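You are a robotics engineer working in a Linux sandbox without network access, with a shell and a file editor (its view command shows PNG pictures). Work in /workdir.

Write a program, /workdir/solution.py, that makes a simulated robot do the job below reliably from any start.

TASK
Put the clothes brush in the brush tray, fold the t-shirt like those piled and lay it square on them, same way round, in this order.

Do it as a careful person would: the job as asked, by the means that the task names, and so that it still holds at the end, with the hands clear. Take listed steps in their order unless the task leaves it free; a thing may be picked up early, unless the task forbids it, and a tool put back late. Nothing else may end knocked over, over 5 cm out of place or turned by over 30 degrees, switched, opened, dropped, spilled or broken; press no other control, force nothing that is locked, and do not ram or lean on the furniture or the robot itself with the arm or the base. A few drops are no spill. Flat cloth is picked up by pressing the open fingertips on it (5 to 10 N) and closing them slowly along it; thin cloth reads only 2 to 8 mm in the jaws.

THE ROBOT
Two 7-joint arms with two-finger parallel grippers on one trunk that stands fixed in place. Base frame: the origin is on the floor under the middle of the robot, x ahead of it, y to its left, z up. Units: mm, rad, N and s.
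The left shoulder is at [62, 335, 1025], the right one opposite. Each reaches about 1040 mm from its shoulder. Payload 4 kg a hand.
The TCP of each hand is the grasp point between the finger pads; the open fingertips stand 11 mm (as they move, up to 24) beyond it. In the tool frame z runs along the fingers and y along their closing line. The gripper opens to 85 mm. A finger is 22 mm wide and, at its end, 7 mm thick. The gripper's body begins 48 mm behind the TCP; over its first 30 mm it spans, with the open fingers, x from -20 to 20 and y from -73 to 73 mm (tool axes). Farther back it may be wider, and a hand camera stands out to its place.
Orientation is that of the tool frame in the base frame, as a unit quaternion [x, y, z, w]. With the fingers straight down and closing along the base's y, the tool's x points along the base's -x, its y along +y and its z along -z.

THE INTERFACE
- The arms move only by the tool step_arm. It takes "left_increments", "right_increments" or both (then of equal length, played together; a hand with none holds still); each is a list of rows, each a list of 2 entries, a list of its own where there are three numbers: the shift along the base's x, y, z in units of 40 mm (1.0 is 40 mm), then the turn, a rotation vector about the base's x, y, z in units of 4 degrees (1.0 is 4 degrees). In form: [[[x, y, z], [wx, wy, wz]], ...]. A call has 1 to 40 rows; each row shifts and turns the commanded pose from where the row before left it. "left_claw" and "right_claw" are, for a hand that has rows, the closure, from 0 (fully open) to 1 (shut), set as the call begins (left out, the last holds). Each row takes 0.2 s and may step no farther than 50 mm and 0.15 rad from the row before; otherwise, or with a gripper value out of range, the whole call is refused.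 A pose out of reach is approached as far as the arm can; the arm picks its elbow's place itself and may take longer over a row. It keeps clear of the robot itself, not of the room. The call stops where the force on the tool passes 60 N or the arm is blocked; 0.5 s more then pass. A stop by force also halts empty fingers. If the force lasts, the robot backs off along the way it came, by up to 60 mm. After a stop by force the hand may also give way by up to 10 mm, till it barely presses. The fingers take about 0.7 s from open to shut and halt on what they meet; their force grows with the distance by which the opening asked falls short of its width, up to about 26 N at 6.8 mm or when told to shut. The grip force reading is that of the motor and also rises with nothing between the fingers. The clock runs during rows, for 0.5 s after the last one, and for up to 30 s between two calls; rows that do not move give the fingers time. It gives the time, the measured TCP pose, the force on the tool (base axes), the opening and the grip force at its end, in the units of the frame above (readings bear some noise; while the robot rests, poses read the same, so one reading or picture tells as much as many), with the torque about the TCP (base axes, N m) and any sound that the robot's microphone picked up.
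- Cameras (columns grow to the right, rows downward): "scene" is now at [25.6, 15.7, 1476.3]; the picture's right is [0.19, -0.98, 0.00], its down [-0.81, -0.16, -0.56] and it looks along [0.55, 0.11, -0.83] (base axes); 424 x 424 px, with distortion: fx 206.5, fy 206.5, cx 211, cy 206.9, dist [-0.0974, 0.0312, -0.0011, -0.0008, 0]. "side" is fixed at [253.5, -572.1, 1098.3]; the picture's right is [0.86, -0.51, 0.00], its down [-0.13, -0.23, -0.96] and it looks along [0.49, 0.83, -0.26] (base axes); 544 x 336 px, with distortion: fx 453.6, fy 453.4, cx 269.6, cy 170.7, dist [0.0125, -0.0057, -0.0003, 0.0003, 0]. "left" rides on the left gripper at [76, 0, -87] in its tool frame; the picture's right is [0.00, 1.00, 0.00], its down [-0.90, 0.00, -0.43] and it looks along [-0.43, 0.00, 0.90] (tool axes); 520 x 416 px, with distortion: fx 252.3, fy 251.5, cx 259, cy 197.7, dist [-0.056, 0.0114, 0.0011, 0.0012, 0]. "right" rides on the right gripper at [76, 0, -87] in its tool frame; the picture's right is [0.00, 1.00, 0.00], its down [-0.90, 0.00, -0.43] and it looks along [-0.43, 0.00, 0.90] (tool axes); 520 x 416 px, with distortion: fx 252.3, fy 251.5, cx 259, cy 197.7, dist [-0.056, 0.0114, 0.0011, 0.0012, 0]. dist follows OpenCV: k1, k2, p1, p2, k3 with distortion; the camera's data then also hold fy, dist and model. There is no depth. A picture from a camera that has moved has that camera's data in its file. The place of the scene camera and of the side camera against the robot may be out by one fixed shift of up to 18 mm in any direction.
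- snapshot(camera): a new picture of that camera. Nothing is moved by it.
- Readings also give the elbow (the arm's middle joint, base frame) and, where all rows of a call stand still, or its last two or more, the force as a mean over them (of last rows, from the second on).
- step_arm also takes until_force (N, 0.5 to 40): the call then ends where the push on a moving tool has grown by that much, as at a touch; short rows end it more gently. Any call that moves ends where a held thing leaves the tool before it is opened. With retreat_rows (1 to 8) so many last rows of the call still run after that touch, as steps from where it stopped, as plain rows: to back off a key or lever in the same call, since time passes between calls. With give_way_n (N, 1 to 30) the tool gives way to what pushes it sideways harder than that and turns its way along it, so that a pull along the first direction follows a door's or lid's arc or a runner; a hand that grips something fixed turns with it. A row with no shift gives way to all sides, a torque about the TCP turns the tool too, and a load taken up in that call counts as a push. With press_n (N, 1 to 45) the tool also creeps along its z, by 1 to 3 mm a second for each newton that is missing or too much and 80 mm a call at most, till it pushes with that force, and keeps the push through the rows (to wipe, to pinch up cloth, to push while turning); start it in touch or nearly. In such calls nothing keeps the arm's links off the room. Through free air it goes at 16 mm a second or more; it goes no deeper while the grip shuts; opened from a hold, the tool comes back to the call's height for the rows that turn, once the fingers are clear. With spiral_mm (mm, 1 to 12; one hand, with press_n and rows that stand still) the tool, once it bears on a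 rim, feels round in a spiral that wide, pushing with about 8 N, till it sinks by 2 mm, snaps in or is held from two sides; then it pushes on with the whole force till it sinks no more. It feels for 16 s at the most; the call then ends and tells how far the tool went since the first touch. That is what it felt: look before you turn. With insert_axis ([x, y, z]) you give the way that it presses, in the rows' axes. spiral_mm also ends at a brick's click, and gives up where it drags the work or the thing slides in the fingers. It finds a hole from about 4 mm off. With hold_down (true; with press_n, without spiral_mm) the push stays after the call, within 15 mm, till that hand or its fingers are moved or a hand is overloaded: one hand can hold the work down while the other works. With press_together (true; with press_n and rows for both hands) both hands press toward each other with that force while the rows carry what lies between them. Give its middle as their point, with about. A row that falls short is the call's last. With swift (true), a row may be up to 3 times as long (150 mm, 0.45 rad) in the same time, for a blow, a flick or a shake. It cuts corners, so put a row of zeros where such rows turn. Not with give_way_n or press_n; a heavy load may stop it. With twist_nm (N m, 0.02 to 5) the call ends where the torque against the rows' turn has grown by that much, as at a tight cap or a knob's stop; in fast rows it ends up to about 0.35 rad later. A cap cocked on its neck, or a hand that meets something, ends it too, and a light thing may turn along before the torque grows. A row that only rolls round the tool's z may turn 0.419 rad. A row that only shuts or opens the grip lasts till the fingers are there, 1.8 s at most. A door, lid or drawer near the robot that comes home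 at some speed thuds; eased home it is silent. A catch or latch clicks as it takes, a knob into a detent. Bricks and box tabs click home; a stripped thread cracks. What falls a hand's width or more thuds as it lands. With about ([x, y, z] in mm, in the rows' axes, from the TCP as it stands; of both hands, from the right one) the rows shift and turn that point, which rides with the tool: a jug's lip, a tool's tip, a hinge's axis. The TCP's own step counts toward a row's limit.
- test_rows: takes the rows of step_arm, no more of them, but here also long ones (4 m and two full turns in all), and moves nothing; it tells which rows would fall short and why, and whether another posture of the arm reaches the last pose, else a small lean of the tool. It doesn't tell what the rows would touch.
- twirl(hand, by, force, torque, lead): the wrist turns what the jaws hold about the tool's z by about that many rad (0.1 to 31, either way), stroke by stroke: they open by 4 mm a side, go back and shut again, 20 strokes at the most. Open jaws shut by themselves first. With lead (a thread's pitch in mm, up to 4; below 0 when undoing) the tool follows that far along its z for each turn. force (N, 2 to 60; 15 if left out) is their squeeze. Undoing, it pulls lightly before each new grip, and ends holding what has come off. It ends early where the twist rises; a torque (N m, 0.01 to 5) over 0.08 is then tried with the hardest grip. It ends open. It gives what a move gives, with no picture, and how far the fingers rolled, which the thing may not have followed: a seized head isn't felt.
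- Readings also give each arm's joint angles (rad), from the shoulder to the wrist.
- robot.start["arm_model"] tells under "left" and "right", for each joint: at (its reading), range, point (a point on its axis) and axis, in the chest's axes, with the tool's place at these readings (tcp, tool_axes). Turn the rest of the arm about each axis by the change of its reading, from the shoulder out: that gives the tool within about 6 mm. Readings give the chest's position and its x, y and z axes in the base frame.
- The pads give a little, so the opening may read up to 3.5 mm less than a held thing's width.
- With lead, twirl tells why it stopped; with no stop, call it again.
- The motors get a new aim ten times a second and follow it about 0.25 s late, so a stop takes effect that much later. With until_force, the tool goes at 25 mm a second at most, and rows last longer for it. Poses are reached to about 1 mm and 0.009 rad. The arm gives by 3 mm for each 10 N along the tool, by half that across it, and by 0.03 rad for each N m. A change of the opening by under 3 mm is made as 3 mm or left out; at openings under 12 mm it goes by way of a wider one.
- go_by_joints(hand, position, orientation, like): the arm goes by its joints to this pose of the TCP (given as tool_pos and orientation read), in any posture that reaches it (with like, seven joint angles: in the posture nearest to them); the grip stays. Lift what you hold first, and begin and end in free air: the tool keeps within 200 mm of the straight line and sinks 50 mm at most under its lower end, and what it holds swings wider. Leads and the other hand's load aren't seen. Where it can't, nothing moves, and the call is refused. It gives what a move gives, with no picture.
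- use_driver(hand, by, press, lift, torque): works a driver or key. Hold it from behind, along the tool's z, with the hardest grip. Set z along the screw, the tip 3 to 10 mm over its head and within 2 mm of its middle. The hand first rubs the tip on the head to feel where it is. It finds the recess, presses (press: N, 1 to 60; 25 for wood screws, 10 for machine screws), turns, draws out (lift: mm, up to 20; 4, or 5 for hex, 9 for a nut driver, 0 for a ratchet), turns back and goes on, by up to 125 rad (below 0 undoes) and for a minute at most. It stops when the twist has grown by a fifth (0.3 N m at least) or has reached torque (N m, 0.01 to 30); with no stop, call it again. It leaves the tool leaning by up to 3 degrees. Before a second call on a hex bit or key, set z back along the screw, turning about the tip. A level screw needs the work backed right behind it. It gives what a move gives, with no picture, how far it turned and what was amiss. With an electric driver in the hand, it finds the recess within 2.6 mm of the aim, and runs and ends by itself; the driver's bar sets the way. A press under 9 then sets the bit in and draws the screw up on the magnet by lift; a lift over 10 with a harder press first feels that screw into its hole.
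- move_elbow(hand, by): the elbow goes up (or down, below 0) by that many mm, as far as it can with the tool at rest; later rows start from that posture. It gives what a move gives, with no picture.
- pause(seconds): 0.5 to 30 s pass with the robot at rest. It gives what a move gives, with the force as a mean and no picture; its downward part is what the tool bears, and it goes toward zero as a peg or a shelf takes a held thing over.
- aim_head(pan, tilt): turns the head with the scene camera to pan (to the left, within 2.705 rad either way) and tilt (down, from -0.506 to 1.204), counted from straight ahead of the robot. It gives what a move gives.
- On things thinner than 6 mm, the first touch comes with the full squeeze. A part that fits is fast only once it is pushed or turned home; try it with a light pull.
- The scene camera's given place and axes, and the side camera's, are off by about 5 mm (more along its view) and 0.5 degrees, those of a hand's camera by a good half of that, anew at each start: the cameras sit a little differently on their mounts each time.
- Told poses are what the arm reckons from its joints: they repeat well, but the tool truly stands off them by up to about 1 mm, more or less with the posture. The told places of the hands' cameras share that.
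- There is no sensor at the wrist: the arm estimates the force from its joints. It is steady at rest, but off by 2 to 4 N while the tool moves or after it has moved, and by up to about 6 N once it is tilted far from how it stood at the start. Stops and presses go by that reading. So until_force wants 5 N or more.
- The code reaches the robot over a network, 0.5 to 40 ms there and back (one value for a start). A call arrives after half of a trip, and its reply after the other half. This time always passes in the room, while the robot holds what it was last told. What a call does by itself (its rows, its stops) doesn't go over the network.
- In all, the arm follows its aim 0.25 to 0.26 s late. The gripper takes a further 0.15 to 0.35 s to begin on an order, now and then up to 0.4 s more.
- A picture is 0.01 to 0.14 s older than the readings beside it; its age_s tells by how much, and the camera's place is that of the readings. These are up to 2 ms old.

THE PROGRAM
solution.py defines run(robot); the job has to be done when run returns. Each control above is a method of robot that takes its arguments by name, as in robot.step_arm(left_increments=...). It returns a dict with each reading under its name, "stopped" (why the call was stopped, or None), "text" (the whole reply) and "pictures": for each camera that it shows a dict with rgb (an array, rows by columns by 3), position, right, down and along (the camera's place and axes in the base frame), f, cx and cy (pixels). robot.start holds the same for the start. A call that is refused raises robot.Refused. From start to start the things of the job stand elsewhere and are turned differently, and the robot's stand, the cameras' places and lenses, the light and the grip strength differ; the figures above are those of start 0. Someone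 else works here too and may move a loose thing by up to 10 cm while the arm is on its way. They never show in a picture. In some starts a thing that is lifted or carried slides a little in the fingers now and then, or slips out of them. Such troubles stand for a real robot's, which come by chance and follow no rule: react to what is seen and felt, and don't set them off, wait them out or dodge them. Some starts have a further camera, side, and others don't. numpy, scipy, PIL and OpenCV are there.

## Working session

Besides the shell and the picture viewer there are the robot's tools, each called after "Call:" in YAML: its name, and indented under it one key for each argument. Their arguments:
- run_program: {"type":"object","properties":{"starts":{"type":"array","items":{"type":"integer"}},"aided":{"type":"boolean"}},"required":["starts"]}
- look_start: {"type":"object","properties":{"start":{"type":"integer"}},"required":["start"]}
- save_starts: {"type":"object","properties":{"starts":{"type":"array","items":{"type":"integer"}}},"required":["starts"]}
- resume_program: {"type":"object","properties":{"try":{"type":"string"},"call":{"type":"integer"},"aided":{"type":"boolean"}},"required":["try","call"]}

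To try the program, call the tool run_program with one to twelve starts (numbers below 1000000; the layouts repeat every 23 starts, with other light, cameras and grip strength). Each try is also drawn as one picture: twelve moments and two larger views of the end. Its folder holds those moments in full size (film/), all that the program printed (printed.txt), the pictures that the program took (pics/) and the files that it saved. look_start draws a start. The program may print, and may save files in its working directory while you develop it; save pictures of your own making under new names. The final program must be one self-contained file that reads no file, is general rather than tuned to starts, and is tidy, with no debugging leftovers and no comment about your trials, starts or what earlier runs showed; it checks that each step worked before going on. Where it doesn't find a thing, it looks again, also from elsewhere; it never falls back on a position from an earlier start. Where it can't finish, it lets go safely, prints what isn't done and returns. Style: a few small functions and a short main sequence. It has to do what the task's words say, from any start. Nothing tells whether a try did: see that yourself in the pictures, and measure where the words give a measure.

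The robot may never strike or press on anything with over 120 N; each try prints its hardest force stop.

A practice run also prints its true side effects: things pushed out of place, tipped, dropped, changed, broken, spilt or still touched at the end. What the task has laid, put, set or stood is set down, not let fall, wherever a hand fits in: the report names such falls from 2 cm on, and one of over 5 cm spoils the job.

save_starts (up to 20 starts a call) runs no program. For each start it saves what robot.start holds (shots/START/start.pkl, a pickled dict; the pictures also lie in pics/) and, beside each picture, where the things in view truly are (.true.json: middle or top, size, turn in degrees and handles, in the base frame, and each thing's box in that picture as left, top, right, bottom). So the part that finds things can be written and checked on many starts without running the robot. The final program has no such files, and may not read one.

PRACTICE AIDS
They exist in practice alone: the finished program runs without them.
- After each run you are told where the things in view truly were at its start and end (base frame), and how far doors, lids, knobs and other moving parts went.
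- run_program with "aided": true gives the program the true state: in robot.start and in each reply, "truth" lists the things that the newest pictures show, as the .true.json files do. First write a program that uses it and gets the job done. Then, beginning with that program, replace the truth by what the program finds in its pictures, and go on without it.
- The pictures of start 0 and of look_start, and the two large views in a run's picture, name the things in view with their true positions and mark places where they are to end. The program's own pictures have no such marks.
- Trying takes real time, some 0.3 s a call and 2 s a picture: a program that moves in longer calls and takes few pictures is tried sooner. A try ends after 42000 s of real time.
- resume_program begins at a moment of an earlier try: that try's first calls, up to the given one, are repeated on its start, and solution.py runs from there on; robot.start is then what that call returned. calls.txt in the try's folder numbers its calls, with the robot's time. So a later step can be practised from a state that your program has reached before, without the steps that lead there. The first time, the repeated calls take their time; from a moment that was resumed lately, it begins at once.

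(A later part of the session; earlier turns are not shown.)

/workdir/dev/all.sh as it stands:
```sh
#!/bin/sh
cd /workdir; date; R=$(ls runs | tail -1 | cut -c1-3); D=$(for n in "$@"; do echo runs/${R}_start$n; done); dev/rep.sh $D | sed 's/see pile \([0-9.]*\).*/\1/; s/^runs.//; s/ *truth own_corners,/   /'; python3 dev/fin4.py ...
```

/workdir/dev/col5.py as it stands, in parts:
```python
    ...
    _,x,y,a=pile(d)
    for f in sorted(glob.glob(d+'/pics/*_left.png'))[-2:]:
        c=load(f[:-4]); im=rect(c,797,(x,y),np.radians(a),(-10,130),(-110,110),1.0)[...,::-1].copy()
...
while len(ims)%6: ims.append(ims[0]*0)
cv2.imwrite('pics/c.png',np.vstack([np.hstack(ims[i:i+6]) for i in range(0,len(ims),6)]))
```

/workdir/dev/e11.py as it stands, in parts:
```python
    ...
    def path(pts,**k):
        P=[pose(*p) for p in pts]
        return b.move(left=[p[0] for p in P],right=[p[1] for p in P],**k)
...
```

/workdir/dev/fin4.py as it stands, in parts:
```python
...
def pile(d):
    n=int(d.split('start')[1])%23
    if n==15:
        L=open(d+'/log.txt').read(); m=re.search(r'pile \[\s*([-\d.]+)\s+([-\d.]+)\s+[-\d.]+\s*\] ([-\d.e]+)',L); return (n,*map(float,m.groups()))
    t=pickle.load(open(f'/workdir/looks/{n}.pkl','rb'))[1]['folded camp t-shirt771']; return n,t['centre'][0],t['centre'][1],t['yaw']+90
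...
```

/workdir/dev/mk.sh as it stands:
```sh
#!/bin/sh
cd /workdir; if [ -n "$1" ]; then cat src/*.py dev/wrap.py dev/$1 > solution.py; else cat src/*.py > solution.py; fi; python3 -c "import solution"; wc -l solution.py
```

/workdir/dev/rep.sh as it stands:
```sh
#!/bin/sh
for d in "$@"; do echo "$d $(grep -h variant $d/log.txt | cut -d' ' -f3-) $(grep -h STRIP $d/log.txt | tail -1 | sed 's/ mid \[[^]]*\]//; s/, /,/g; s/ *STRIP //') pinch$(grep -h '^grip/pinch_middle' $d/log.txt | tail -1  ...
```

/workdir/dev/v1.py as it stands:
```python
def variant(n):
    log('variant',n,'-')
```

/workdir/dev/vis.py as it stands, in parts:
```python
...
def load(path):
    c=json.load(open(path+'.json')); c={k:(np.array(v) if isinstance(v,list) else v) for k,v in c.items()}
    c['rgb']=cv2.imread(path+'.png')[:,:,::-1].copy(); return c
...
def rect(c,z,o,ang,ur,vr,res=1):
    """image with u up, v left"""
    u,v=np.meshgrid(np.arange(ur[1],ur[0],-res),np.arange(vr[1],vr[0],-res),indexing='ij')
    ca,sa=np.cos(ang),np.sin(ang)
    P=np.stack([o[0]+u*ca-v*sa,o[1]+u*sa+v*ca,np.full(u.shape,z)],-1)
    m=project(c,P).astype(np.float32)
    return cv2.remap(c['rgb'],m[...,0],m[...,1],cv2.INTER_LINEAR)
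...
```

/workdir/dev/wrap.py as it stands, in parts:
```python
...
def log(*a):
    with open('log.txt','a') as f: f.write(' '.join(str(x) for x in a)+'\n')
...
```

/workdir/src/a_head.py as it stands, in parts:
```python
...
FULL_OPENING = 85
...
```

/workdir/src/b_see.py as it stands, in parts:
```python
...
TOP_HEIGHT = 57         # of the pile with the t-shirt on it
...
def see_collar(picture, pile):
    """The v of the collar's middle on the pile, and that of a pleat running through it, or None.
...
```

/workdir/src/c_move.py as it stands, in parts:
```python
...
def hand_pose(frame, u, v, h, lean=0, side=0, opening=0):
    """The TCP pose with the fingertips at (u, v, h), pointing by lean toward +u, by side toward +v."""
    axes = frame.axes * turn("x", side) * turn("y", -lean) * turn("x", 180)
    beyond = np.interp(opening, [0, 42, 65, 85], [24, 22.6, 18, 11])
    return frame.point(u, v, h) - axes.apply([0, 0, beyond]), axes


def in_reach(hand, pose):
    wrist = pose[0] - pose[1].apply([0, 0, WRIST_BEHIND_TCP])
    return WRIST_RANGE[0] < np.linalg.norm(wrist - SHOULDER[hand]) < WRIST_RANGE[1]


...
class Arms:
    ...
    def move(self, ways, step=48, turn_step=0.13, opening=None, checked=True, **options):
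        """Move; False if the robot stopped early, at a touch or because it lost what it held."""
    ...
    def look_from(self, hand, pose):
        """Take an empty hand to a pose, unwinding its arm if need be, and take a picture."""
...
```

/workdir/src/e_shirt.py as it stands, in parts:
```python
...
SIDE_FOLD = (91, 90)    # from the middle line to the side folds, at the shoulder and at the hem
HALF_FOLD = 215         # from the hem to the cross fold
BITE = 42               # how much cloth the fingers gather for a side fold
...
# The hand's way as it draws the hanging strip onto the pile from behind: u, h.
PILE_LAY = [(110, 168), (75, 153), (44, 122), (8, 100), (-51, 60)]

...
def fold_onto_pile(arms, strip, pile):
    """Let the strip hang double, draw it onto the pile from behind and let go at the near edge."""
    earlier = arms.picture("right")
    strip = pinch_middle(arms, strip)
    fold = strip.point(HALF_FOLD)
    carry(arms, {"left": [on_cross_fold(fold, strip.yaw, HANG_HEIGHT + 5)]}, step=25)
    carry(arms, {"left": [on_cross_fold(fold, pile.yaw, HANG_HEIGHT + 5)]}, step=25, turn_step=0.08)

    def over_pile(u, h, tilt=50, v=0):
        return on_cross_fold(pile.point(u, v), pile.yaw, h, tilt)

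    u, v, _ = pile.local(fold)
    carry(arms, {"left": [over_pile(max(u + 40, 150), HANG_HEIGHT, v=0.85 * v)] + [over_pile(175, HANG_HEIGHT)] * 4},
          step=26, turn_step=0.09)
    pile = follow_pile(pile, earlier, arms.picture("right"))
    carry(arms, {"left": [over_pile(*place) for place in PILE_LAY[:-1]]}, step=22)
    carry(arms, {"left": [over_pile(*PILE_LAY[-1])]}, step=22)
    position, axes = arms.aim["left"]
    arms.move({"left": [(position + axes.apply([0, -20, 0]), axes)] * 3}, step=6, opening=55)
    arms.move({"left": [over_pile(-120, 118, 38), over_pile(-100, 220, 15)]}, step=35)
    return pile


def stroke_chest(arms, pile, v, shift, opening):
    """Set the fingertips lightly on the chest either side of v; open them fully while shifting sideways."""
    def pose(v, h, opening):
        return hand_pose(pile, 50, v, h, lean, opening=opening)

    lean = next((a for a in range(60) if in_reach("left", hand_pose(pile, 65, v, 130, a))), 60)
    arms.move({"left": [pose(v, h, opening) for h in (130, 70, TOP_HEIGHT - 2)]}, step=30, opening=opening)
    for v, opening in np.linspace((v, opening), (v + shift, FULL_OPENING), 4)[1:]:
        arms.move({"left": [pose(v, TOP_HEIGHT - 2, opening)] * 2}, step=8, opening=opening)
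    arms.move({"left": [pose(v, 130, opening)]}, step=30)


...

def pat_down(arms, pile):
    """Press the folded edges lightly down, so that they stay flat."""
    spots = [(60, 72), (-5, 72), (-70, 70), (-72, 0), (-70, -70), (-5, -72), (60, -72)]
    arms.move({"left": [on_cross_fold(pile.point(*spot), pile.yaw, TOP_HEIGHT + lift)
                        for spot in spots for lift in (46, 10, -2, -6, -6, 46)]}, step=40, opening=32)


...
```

Call:
run_program:
  starts: [14,37,41,56,1,2,3,4,5,7,9,12]
  aided: true

```text
start 14: the program ran to its end; ended at 170 s after 88 calls; force stops 0; side effects: none; picture: runs/040_start14/film.png
truly, at the start (base frame, mm): clothes brush middle [688.0, -88.0, 754.0], turned 13.0 degrees; brush tray top [720.0, -232.0, 744.0], turned -34.0 degrees; orange camp t-shirt middle [760.0, 140.0, 742.0], its own corners (two of the hem, then the upper outer ends) [[531.0, 310.0, 742.0], [526.0, -23.0, 742.0], [871.0, -114.0, 743.0], [879.0, 391.0, 743.0]], the middle of its top edge [963.0, 137.0, 742.0], 100% lying open; brush tray middle [720.0, -232.0, 754.0], turned -34.0 degrees; folded camp t-shirt middle [658.0, 522.0, 771.0], turned -86.0 degrees; folded camp t-shirt middle [660.0, 517.0, 750.0], turned -88.0 degrees
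truly, at the end (base frame, mm): clothes brush middle [721.0, -233.0, 758.0], turned -33.0 degrees; brush tray top [720.0, -232.0, 744.0], turned -34.0 degrees; orange camp t-shirt middle [653.0, 520.0, 795.0], its own corners (two of the hem, then the upper outer ends) [[762.0, 539.0, 804.0], [773.0, 518.0, 795.0], [674.0, 579.0, 803.0], [673.0, 448.0, 786.0]], the middle of its top edge [758.0, 529.0, 807.0], 25% lying open; folded camp t-shirt middle [658.0, 522.0, 771.0], turned -86.0 degrees; folded camp t-shirt middle [660.0, 517.0, 750.0], turned -88.0 degrees; brush tray middle [720.0, -232.0, 754.0], turned -34.0 degrees

start 37: the program ran to its end; ended at 219 s after 128 calls; force stops 0; side effects: none; picture: runs/040_start37/film.png
truly, at the start (base frame, mm): clothes brush middle [688.0, -88.0, 754.0], turned 13.0 degrees; brush tray top [720.0, -232.0, 744.0], turned -34.0 degrees; orange camp t-shirt middle [760.0, 140.0, 742.0], its own corners (two of the hem, then the upper outer ends) [[531.0, 310.0, 742.0], [526.0, -23.0, 742.0], [871.0, -114.0, 743.0], [879.0, 391.0, 743.0]], the middle of its top edge [963.0, 137.0, 742.0], 100% lying open; brush tray middle [720.0, -232.0, 754.0], turned -34.0 degrees
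truly, at the end (base frame, mm): clothes brush middle [722.0, -233.0, 758.0], turned -34.0 degrees; brush tray top [720.0, -232.0, 744.0], turned -34.0 degrees; orange camp t-shirt middle [660.0, 520.0, 794.0], its own corners (two of the hem, then the upper outer ends) [[771.0, 539.0, 809.0], [797.0, 473.0, 773.0], [678.0, 577.0, 795.0], [674.0, 460.0, 796.0]], the middle of its top edge [757.0, 514.0, 807.0], 26% lying open; folded camp t-shirt middle [658.0, 522.0, 771.0], turned -86.0 degrees; folded camp t-shirt middle [660.0, 517.0, 750.0], turned -88.0 degrees; brush tray middle [720.0, -232.0, 754.0], turned -34.0 degrees

start 41: the program ran to its end; ended at 190 s after 100 calls; force stops 0; side effects: none; picture: runs/040_start41/film.png
truly, at the start (base frame, mm): clothes brush middle [625.0, -28.0, 754.0], turned -8.0 degrees; brush tray top [631.0, -175.0, 744.0], turned 39.0 degrees; orange camp t-shirt middle [767.0, 203.0, 742.0], its own corners (two of the hem, then the upper outer ends) [[536.0, 369.0, 742.0], [535.0, 36.0, 742.0], [882.0, -50.0, 743.0], [882.0, 455.0, 743.0]], the middle of its top edge [970.0, 203.0, 742.0], 100% lying open; brush tray middle [631.0, -175.0, 754.0], turned 39.0 degrees
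truly, at the end (base frame, mm): clothes brush middle [633.0, -173.0, 758.0], turned 39.0 degrees; brush tray top [631.0, -175.0, 744.0], turned 39.0 degrees; orange camp t-shirt middle [694.0, 612.0, 794.0], its own corners (two of the hem, then the upper outer ends) [[829.0, 570.0, 776.0], [790.0, 552.0, 810.0], [732.0, 663.0, 796.0], [697.0, 558.0, 792.0]], the middle of its top edge [778.0, 574.0, 817.0], 27% lying open; folded camp t-shirt middle [690.0, 614.0, 771.0], turned -111.0 degrees; folded camp t-shirt middle [685.0, 611.0, 750.0], turned -114.0 degrees; brush tray middle [631.0, -175.0, 754.0], turned 39.0 degrees

start 56: the program ran to its end; ended at 226 s after 126 calls; force stops 0; side effects: none; picture: runs/040_start56/film.png
truly, at the start (base frame, mm): clothes brush middle [693.0, 130.0, 754.0], turned -8.0 degrees; brush tray top [665.0, -57.0, 744.0], turned 47.0 degrees; orange camp t-shirt middle [731.0, 349.0, 742.0], its own corners (two of the hem, then the upper outer ends) [[475.0, 475.0, 742.0], [531.0, 147.0, 742.0], [887.0, 120.0, 743.0], [802.0, 617.0, 743.0]], the middle of its top edge [931.0, 383.0, 742.0], 100% lying open; brush tray middle [665.0, -57.0, 754.0], turned 47.0 degrees
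truly, at the end (base frame, mm): clothes brush middle [666.0, -56.0, 758.0], turned 48.0 degrees; brush tray top [665.0, -57.0, 744.0], turned 47.0 degrees; orange camp t-shirt middle [556.0, 700.0, 794.0], its own corners (two of the hem, then the upper outer ends) [[646.0, 740.0, 802.0], [672.0, 708.0, 791.0], [565.0, 761.0, 802.0], [599.0, 641.0, 792.0]], the middle of its top edge [662.0, 711.0, 806.0], 25% lying open; folded camp t-shirt middle [563.0, 695.0, 771.0], turned -83.0 degrees; folded camp t-shirt middle [563.0, 684.0, 750.0], turned -86.0 degrees; brush tray middle [665.0, -57.0, 754.0], turned 47.0 degrees

start 1: the program ran to its end; ended at 207 s after 114 calls; force stops 0; side effects: none; picture: runs/040_start1/film.png
truly, at the start (base frame, mm): clothes brush middle [637.0, -26.0, 754.0], turned -10.0 degrees; brush tray top [696.0, -207.0, 744.0], turned 29.0 degrees; orange camp t-shirt middle [745.0, 199.0, 742.0], its own corners (two of the hem, then the upper outer ends) [[502.0, 349.0, 742.0], [526.0, 16.0, 742.0], [877.0, -45.0, 743.0], [842.0, 458.0, 743.0]], the middle of its top edge [947.0, 213.0, 742.0], 100% lying open; brush tray middle [696.0, -207.0, 754.0], turned 29.0 degrees
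truly, at the end (base frame, mm): clothes brush middle [697.0, -206.0, 758.0], turned 29.0 degrees; brush tray top [696.0, -207.0, 744.0], turned 29.0 degrees; orange camp t-shirt middle [607.0, 617.0, 796.0], its own corners (two of the hem, then the upper outer ends) [[697.0, 640.0, 797.0], [711.0, 614.0, 796.0], [626.0, 676.0, 802.0], [646.0, 559.0, 793.0]], the middle of its top edge [720.0, 622.0, 792.0], 26% lying open; folded camp t-shirt middle [612.0, 612.0, 771.0], turned -86.0 degrees; folded camp t-shirt middle [611.0, 602.0, 750.0], turned -89.0 degrees; brush tray middle [696.0, -207.0, 754.0], turned 29.0 degrees

start 2: the program ran to its end; ended at 167 s after 86 calls; force stops 0; side effects: none; picture: runs/040_start2/film.png
truly, at the start (base frame, mm): clothes brush middle [629.0, 30.0, 754.0], turned 20.0 degrees; brush tray top [631.0, -128.0, 744.0], turned 6.0 degrees; orange camp t-shirt middle [751.0, 259.0, 742.0], its own corners (two of the hem, then the upper outer ends) [[512.0, 416.0, 742.0], [527.0, 83.0, 742.0], [876.0, 12.0, 743.0], [854.0, 517.0, 743.0]], the middle of its top edge [953.0, 268.0, 742.0], 100% lying open; brush tray middle [631.0, -128.0, 754.0], turned 6.0 degrees; folded camp t-shirt middle [645.0, 635.0, 771.0], turned -73.0 degrees; folded camp t-shirt middle [648.0, 633.0, 750.0], turned -76.0 degrees
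truly, at the end (base frame, mm): clothes brush middle [633.0, -129.0, 758.0], turned 6.0 degrees; brush tray top [631.0, -128.0, 744.0], turned 6.0 degrees; orange camp t-shirt middle [635.0, 633.0, 793.0], its own corners (two of the hem, then the upper outer ends) [[725.0, 670.0, 796.0], [732.0, 650.0, 797.0], [650.0, 700.0, 798.0], [681.0, 572.0, 789.0]], the middle of its top edge [741.0, 669.0, 793.0], 26% lying open; folded camp t-shirt middle [645.0, 635.0, 771.0], turned -73.0 degrees; folded camp t-shirt middle [648.0, 633.0, 750.0], turned -76.0 degrees; brush tray middle [631.0, -128.0, 754.0], turned 6.0 degrees

start 3: the program ran to its end; ended at 186 s after 100 calls; force stops 0; side effects: none; picture: runs/040_start3/film.png
truly, at the start (base frame, mm): clothes brush middle [636.0, -42.0, 754.0], turned 30.0 degrees; brush tray top [724.0, -218.0, 744.0], turned 23.0 degrees; orange camp t-shirt middle [757.0, 196.0, 742.0], its own corners (two of the hem, then the upper outer ends) [[501.0, 323.0, 742.0], [554.0, -5.0, 742.0], [910.0, -35.0, 743.0], [830.0, 463.0, 743.0]], the middle of its top edge [957.0, 228.0, 742.0], 100% lying open; brush tray middle [724.0, -218.0, 754.0], turned 23.0 degrees
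truly, at the end (base frame, mm): clothes brush middle [724.0, -217.0, 758.0], turned 23.0 degrees; brush tray top [724.0, -218.0, 744.0], turned 23.0 degrees; orange camp t-shirt middle [648.0, 600.0, 794.0], its own corners (two of the hem, then the upper outer ends) [[734.0, 660.0, 808.0], [779.0, 635.0, 785.0], [636.0, 659.0, 799.0], [700.0, 551.0, 791.0]], the middle of its top edge [730.0, 654.0, 809.0], 26% lying open; folded camp t-shirt middle [650.0, 598.0, 771.0], turned -63.0 degrees; folded camp t-shirt middle [652.0, 594.0, 750.0], turned -65.0 degrees; brush tray middle [724.0, -218.0, 754.0], turned 23.0 degrees

start 4: the program ran to its end; ended at 167 s after 93 calls; force stops 0; side effects: none; picture: runs/040_start4/film.png
truly, at the start (base frame, mm): clothes brush middle [651.0, -50.0, 754.0], turned -3.0 degrees; brush tray top [688.0, -160.0, 744.0], turned 19.0 degrees; orange camp t-shirt middle [730.0, 200.0, 742.0], its own corners (two of the hem, then the upper outer ends) [[471.0, 318.0, 742.0], [535.0, -9.0, 742.0], [892.0, -26.0, 743.0], [794.0, 469.0, 743.0]], the middle of its top edge [929.0, 239.0, 742.0], 100% lying open; brush tray middle [688.0, -160.0, 754.0], turned 19.0 degrees; folded camp t-shirt middle [627.0, 575.0, 771.0], turned -77.0 degrees; folded camp t-shirt middle [627.0, 566.0, 750.0], turned -80.0 degrees
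truly, at the end (base frame, mm): clothes brush middle [689.0, -161.0, 758.0], turned 19.0 degrees; brush tray top [688.0, -160.0, 744.0], turned 19.0 degrees; orange camp t-shirt middle [616.0, 571.0, 794.0], its own corners (two of the hem, then the upper outer ends) [[706.0, 608.0, 800.0], [725.0, 588.0, 798.0], [637.0, 629.0, 798.0], [659.0, 510.0, 788.0]], the middle of its top edge [725.0, 595.0, 802.0], 26% lying open; folded camp t-shirt middle [626.0, 575.0, 771.0], turned -77.0 degrees; folded camp t-shirt middle [627.0, 566.0, 750.0], turned -80.0 degrees; brush tray middle [688.0, -160.0, 754.0], turned 19.0 degrees

start 5: the program ran to its end; ended at 168 s after 93 calls; force stops 0; side effects: none; picture: runs/040_start5/film.png
truly, at the start (base frame, mm): clothes brush middle [650.0, -92.0, 754.0], turned -6.0 degrees; brush tray top [682.0, -252.0, 744.0], turned -4.0 degrees; orange camp t-shirt middle [744.0, 159.0, 742.0], its own corners (two of the hem, then the upper outer ends) [[491.0, 291.0, 742.0], [539.0, -39.0, 742.0], [894.0, -75.0, 743.0], [822.0, 425.0, 743.0]], the middle of its top edge [945.0, 187.0, 742.0], 100% lying open; brush tray middle [682.0, -252.0, 754.0], turned -4.0 degrees
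truly, at the end (base frame, mm): clothes brush middle [685.0, -253.0, 758.0], turned -4.0 degrees; brush tray top [682.0, -252.0, 744.0], turned -4.0 degrees; orange camp t-shirt middle [660.0, 533.0, 794.0], its own corners (two of the hem, then the upper outer ends) [[773.0, 566.0, 796.0], [779.0, 534.0, 791.0], [673.0, 591.0, 800.0], [685.0, 466.0, 795.0]], the middle of its top edge [753.0, 559.0, 800.0], 25% lying open; folded camp t-shirt middle [656.0, 536.0, 771.0], turned -79.0 degrees; folded camp t-shirt middle [657.0, 528.0, 750.0], turned -82.0 degrees; brush tray middle [682.0, -252.0, 754.0], turned -4.0 degrees

start 7: the program ran to its end; ended at 194 s after 107 calls; force stops 0; side effects: none; picture: runs/040_start7/film.png
truly, at the start (base frame, mm): clothes brush middle [606.0, -19.0, 754.0], turned -17.0 degrees; brush tray top [659.0, -162.0, 744.0], turned -6.0 degrees; orange camp t-shirt middle [761.0, 212.0, 742.0], its own corners (two of the hem, then the upper outer ends) [[523.0, 370.0, 742.0], [536.0, 37.0, 742.0], [885.0, -35.0, 743.0], [866.0, 469.0, 743.0]], the middle of its top edge [963.0, 220.0, 742.0], 100% lying open; brush tray middle [659.0, -162.0, 754.0], turned -6.0 degrees; folded camp t-shirt middle [679.0, 577.0, 771.0], turned -86.0 degrees; folded camp t-shirt middle [678.0, 569.0, 750.0], turned -89.0 degrees
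truly, at the end (base frame, mm): clothes brush middle [660.0, -160.0, 758.0], turned -7.0 degrees; brush tray top [659.0, -161.0, 744.0], turned -6.0 degrees; orange camp t-shirt middle [676.0, 580.0, 793.0], its own corners (two of the hem, then the upper outer ends) [[773.0, 606.0, 792.0], [776.0, 577.0, 797.0], [702.0, 638.0, 796.0], [709.0, 515.0, 790.0]], the middle of its top edge [787.0, 587.0, 799.0], 26% lying open; folded camp t-shirt middle [679.0, 577.0, 771.0], turned -86.0 degrees; folded camp t-shirt middle [678.0, 569.0, 750.0], turned -89.0 degrees; brush tray middle [659.0, -161.0, 754.0], turned -6.0 degrees

start 9: the program ran to its end; ended at 173 s after 95 calls; force stops 0; side effects: none; picture: runs/040_start9/film.png
truly, at the start (base frame, mm): clothes brush middle [579.0, -31.0, 754.0], turned -4.0 degrees; brush tray top [696.0, -195.0, 744.0], turned -14.0 degrees; orange camp t-shirt middle [737.0, 196.0, 742.0], its own corners (two of the hem, then the upper outer ends) [[494.0, 345.0, 742.0], [518.0, 13.0, 742.0], [870.0, -48.0, 743.0], [834.0, 456.0, 743.0]], the middle of its top edge [940.0, 210.0, 742.0], 100% lying open; brush tray middle [696.0, -195.0, 754.0], turned -14.0 degrees; folded camp t-shirt middle [637.0, 567.0, 771.0], turned -99.0 degrees; folded camp t-shirt middle [634.0, 557.0, 750.0], turned -101.0 degrees
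truly, at the end (base frame, mm): clothes brush middle [696.0, -195.0, 758.0], turned -14.0 degrees; brush tray top [696.0, -195.0, 744.0], turned -14.0 degrees; orange camp t-shirt middle [634.0, 567.0, 795.0], its own corners (two of the hem, then the upper outer ends) [[740.0, 541.0, 802.0], [750.0, 527.0, 791.0], [663.0, 624.0, 797.0], [646.0, 500.0, 795.0]], the middle of its top edge [735.0, 553.0, 810.0], 25% lying open; folded camp t-shirt middle [637.0, 567.0, 771.0], turned -99.0 degrees; folded camp t-shirt middle [634.0, 557.0, 750.0], turned -101.0 degrees; brush tray middle [696.0, -195.0, 754.0], turned -14.0 degrees

start 12: the program ran to its end; ended at 174 s after 93 calls; force stops 0; side effects: none; picture: runs/040_start12/film.png
truly, at the start (base frame, mm): clothes brush middle [677.0, -49.0, 754.0], turned 8.0 degrees; brush tray top [701.0, -202.0, 744.0], turned 38.0 degrees; orange camp t-shirt middle [749.0, 189.0, 742.0], its own corners (two of the hem, then the upper outer ends) [[496.0, 322.0, 742.0], [542.0, -8.0, 742.0], [897.0, -45.0, 743.0], [828.0, 455.0, 743.0]], the middle of its top edge [950.0, 217.0, 742.0], 100% lying open; brush tray middle [701.0, -202.0, 754.0], turned 38.0 degrees; folded camp t-shirt middle [648.0, 581.0, 771.0], turned -93.0 degrees; folded camp t-shirt middle [646.0, 568.0, 750.0], turned -95.0 degrees
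truly, at the end (base frame, mm): clothes brush middle [702.0, -203.0, 758.0], turned 37.0 degrees; brush tray top [701.0, -202.0, 744.0], turned 38.0 degrees; orange camp t-shirt middle [646.0, 581.0, 796.0], its own corners (two of the hem, then the upper outer ends) [[753.0, 608.0, 789.0], [764.0, 496.0, 767.0], [662.0, 634.0, 802.0], [671.0, 515.0, 797.0]], the middle of its top edge [746.0, 600.0, 793.0], 25% lying open; folded camp t-shirt middle [648.0, 581.0, 771.0], turned -93.0 degrees; folded camp t-shirt middle [646.0, 568.0, 750.0], turned -95.0 degrees; brush tray middle [701.0, -202.0, 754.0], turned 38.0 degrees
```

```bash
cd /workdir && dev/all.sh 14 37 41 56 1 2 3 4 5 7 9 12
```

```text
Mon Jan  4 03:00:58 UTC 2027
040_start14 - w [172,173,174,175,171,171,169] u 0 479 logo 2.5 flaps [[2,13,2],[5,-21,2],[347,61,11],[334,-72,1],[429,6,2]] 762.0 pinch w7.5 
   [[105,10,64],[114,-12,55],[20,56,63],[10,-75,46]] neck,[100,0,67] centre,[-5,-2,55] 813.0 0.25  -6.0;   0.75
040_start37 - w [173,173,178,181,179,178,181] u -3 479 logo -1.9 flaps [[10,9,2],[2,-21,1],[347,60,7],[339,-62,1],[431,-5,2]] 764.0 pinch w6.8 
   [[114,9,69],[135,-59,33],[24,53,55],[12,-63,56]] neck,[98,-15,67] centre,[2,-2,54] 814.0 0.26  -24.5 -26; -18.5; -9.0; -7.5; -7.0; -7.5;   0.68
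040_start41 - w [172,174,176,177,176,179,177] u 1 441 logo -1.9 flaps [[3,16,2],[5,-23,2],[347,61,5],[342,-60,1],[431,-3,2]] 761.0 pinch w7.6 
   [[146,9,36],[116,-22,70],[22,61,56],[27,-50,52]] neck,[96,-6,77] centre,[4,0,54] 817.0 0.27  0.0 -17; -9.5 -9.5; -4.0;   0.77
040_start56 - w [168,170,174,175,174,175,176] u 1 479 logo 0.7 flaps [[8,9,2],[-1,-23,2],[344,60,8],[346,-67,1],[432,-6,2]] 762.0 pinch w6.9 
   [[88,35,62],[110,0,51],[10,65,62],[29,-58,52]] neck,[100,4,66] centre,[-6,6,54] 814.0 0.25  -4.5 -17; 2.5 -13; 6.0 -11; 8.0 -10; 11.0 -10; 12.0 -10;   0.8
040_start1 - w [169,173,177,180,175,176,175] u 3 438 logo -0.4 flaps [[8,13,2],[2,-25,2],[339,60,10],[344,-61,1],[431,-3,2]] 762.0 pinch w6.8 
   [[87,22,57],[99,-5,56],[18,63,62],[30,-55,53]] neck,[108,2,52] centre,[-5,5,56] 817.0 0.26  -25.0 -14; 10.5 16; 13.0 13.0; 12.5; 3.0;   0.83
040_start2 - w [170,170,172,175,170,170,170] u 2 479 logo 5.9 flaps [[2,7,2],[5,-25,2],[347,60,6],[337,-74,1],[430,10,2]] 761.0 pinch w7.5 
   [[87,10,56],[88,-11,57],[24,61,58],[16,-71,49]] neck,[102,4,53] centre,[-10,1,53] 813.0 0.26  -0.5;   0.84
040_start3 - w [173,174,174,175,175,176,172] u -1 444 logo 2.0 flaps [[3,12,2],[4,-20,1],[345,60,11],[336,-70,1],[430,7,2]] 761.0 pinch w7.6 
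   [[103,17,68],[132,-26,45],[15,61,59],[23,-65,51]] neck,[97,14,69] centre,[-1,3,54] 813.0 0.26  13.0 -11; 13.0; 6.0;   0.76
040_start4 - w [172,173,174,175,171,173,173] u 1 442 logo 4.4 flaps [[6,6,2],[5,-24,2],[351,57,10],[340,-71,1],[433,7,2]] 761.0 pinch w8.4 
   [[85,14,60],[99,-10,58],[23,50,58],[18,-71,48]] neck,[101,-3,62] centre,[-11,-2,54] 818.0 0.26  -7.0; -3.5;   0.82
040_start5 - w [175,174,176,175,175,175,177] u 2 439 logo 3.0 flaps [[0,20,2],[6,-23,2],[347,57,10],[343,-65,1],[430,9,2]] 762.0 pinch w7.5 
   [[121,7,56],[120,-25,51],[27,51,60],[15,-74,55]] neck,[100,4,60] centre,[3,-4,54] 815.0 0.25  -18.5 -4; -4.5;   0.75
040_start7 - w [172,170,174,176,174,171,172] u 3 479 logo 2.4 flaps [[5,11,2],[4,-24,2],[345,62,11],[341,-64,1],[430,8,2]] 762.0 pinch w6.7 
   [[96,22,52],[97,-7,57],[27,59,56],[26,-64,50]] neck,[108,2,59] centre,[-3,3,53] 811.0 0.26  -7.5 -7.5; 3.5 3.5; 3.0 3.0; -1.0;   0.82
040_start9 - w [173,171,173,174,174,173,172] u 1 479 logo 0.9 flaps [[4,9,2],[2,-23,1],[344,64,12],[343,-64,1],[430,6,2]] 762.0 pinch w8.1 
   [[106,-10,62],[118,-22,51],[17,60,57],[19,-65,55]] neck,[99,2,70] centre,[-3,0,55] 815.0 0.25  -4.5 -9; -3.5;   0.77
040_start12 - w [173,172,176,176,173,174,173] u 1 442 logo 3.0 flaps [[0,12,2],[1,-27,1],[344,53,8],[332,-74,1],[428,6,2]] 761.0 pinch w8.4 
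   [[103,32,49],[120,-79,27],[11,54,62],[26,-65,57]] neck,[97,24,53] centre,[-2,0,56] 821.0 0.25  26.0 19; -5.5;   0.83
```

View /workdir/pics/f.png

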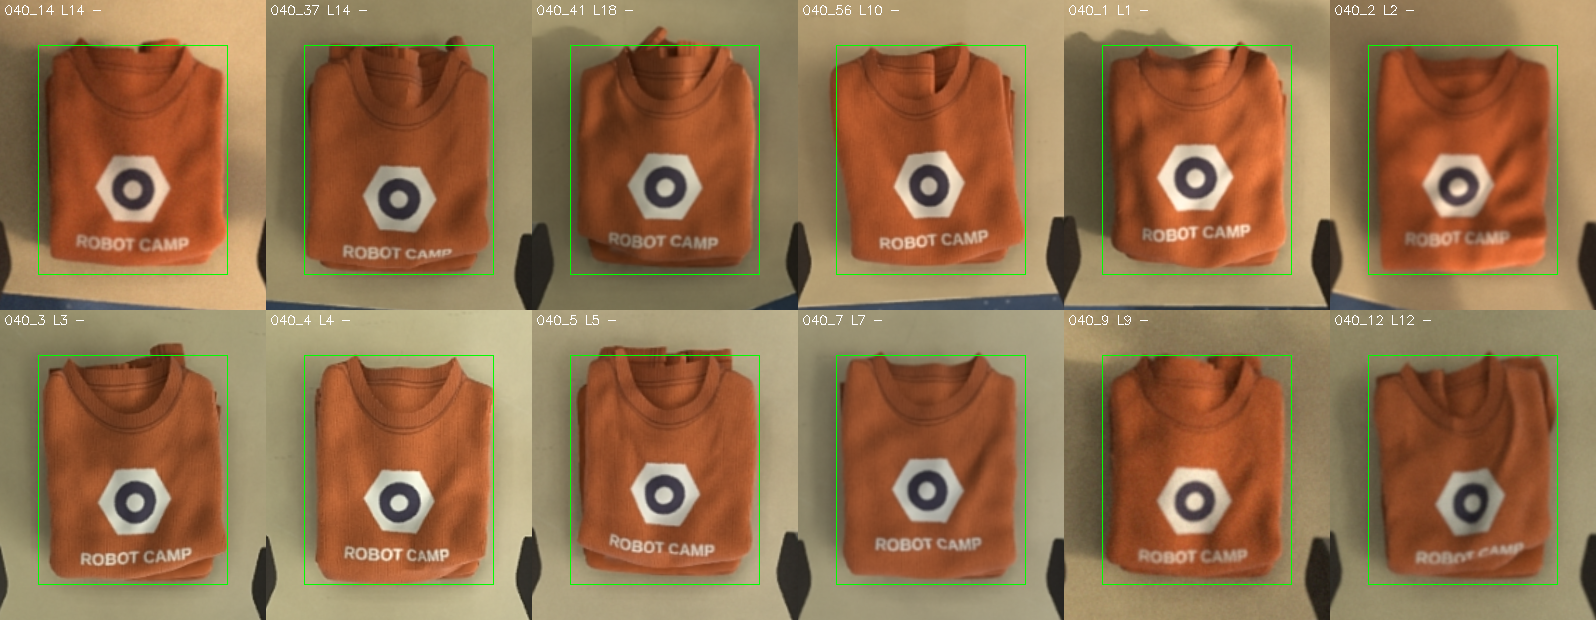

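```bash
cd /workdir && cat > dev/fin5.py <<'E'
import sys,glob,re,numpy as np,cv2,os
sys.path.insert(0,'dev'); from vis import *; from fin4 import pile
# all the pictures taken from the first collar look on
rows=[]
for d in sys.argv[1:]:
    n,x,y,a=pile(d); C=re.findall(r'COLLAR (.*)',open(d+'/log.txt').read())+['end']; ims=[]
    for f,t in zip(sorted(glob.glob(d+'/pics/*_left.png'))[-len(C):],C):
        im=rect(load(f[:-4]),797,(x,y),np.radians(a),(-135,145),(-115,115),1.0)[...,::-1].copy()
        cv2.rectangle(im,(int(115-94.5),int(145-114.5)),(int(115+94.5),int(145+114.5)),(0,255,0),1)
        cv2.putText(im,d[9:].replace('start','')+': '+t,(4,14),0,0.45,(255,255,255),1); ims.append(im)
    rows+=ims
while len(rows)%7: rows.append(rows[0]*0)
cv2.imwrite('pics/c.png',np.vstack([np.hstack(rows[i:i+7]) for i in range(0,len(rows),7)]))
E
python3 dev/fin5.py runs/040_start{56,37,12,41,1}
```

```text
(no output)
```

View /workdir/pics/c.png

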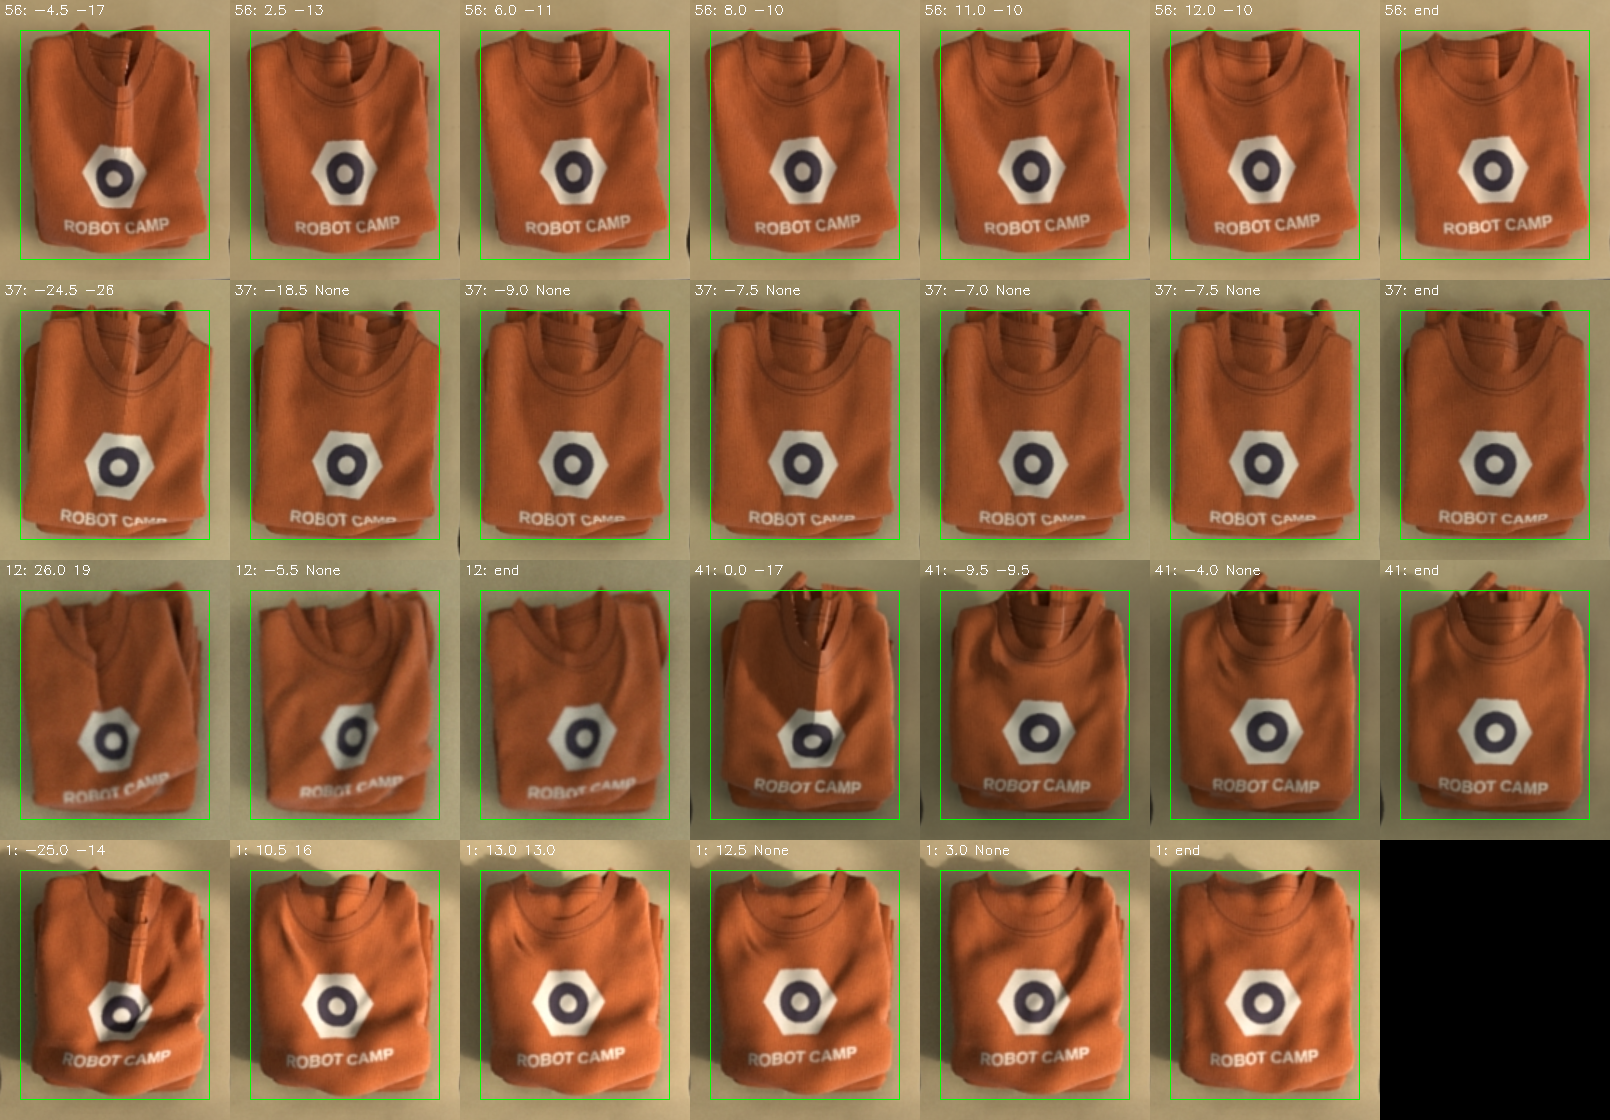

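```bash
cd /workdir && python3 - <<'E'
s=open('src/e_shirt.py').read()
s=s.replace("HALF_FOLD = 215","HALF_FOLD = 204").replace("(8, 100), (-51, 60)]","(4, 99), (-63, 60)]")
a=s.index('def stroke_chest'); b=s.index('def pat_down')
s=s[:a]+'''def stroke(arms, pile, u, v, shift, opening):
    """Set the fingertips lightly on the top layer, either side of v; open them fully while shifting along v."""
    def pose(v, h, opening):
        return hand_pose(pile, u, v, h, lean, opening=opening)

    lean = next((a for a in range(60) if in_reach("left", hand_pose(pile, u + 15, v, 130, a))), 60)
    arms.move({"left": [pose(v, h, opening) for h in (130, 70, TOP_HEIGHT - 2)]}, step=30, opening=opening)
    for v, opening in np.linspace((v, opening), (v + shift, FULL_OPENING), 4)[1:]:
        arms.move({"left": [pose(v, TOP_HEIGHT - 2, opening)] * 2}, step=8, opening=opening)
    arms.move({"left": [pose(v, 130, opening)]}, step=30)


def smooth_top(arms, pile):
    """Spread the top layer till it lies flat, then draw it by its side till the collar is in the middle."""
    spreads = [50, 76, 50]
    for _ in range(6):
        middle, pleat = see_collar(arms.look_from("left", hand_pose(pile, -10, 0, 150, lean=30)), pile)
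        if pleat is not None and spreads:
            stroke(arms, pile, spreads.pop(0), pleat, -0.4 * middle, 28)
        elif abs(middle) > 7:
            side = np.sign(middle)
            stroke(arms, pile, 50, middle - 15 * side, -0.8 * middle - 7 * side, FULL_OPENING)
        else:
            return


'''+s[b:]
s=s.replace("over_pile(-120, 118, 38), over_pile(-100, 220, 15)]","over_pile(-130, 118, 38), over_pile(-100, 180, 15)]")
open('src/e_shirt.py','w').write(s)
E
dev/mk.sh v1.py
```

```text
642 solution.py
```

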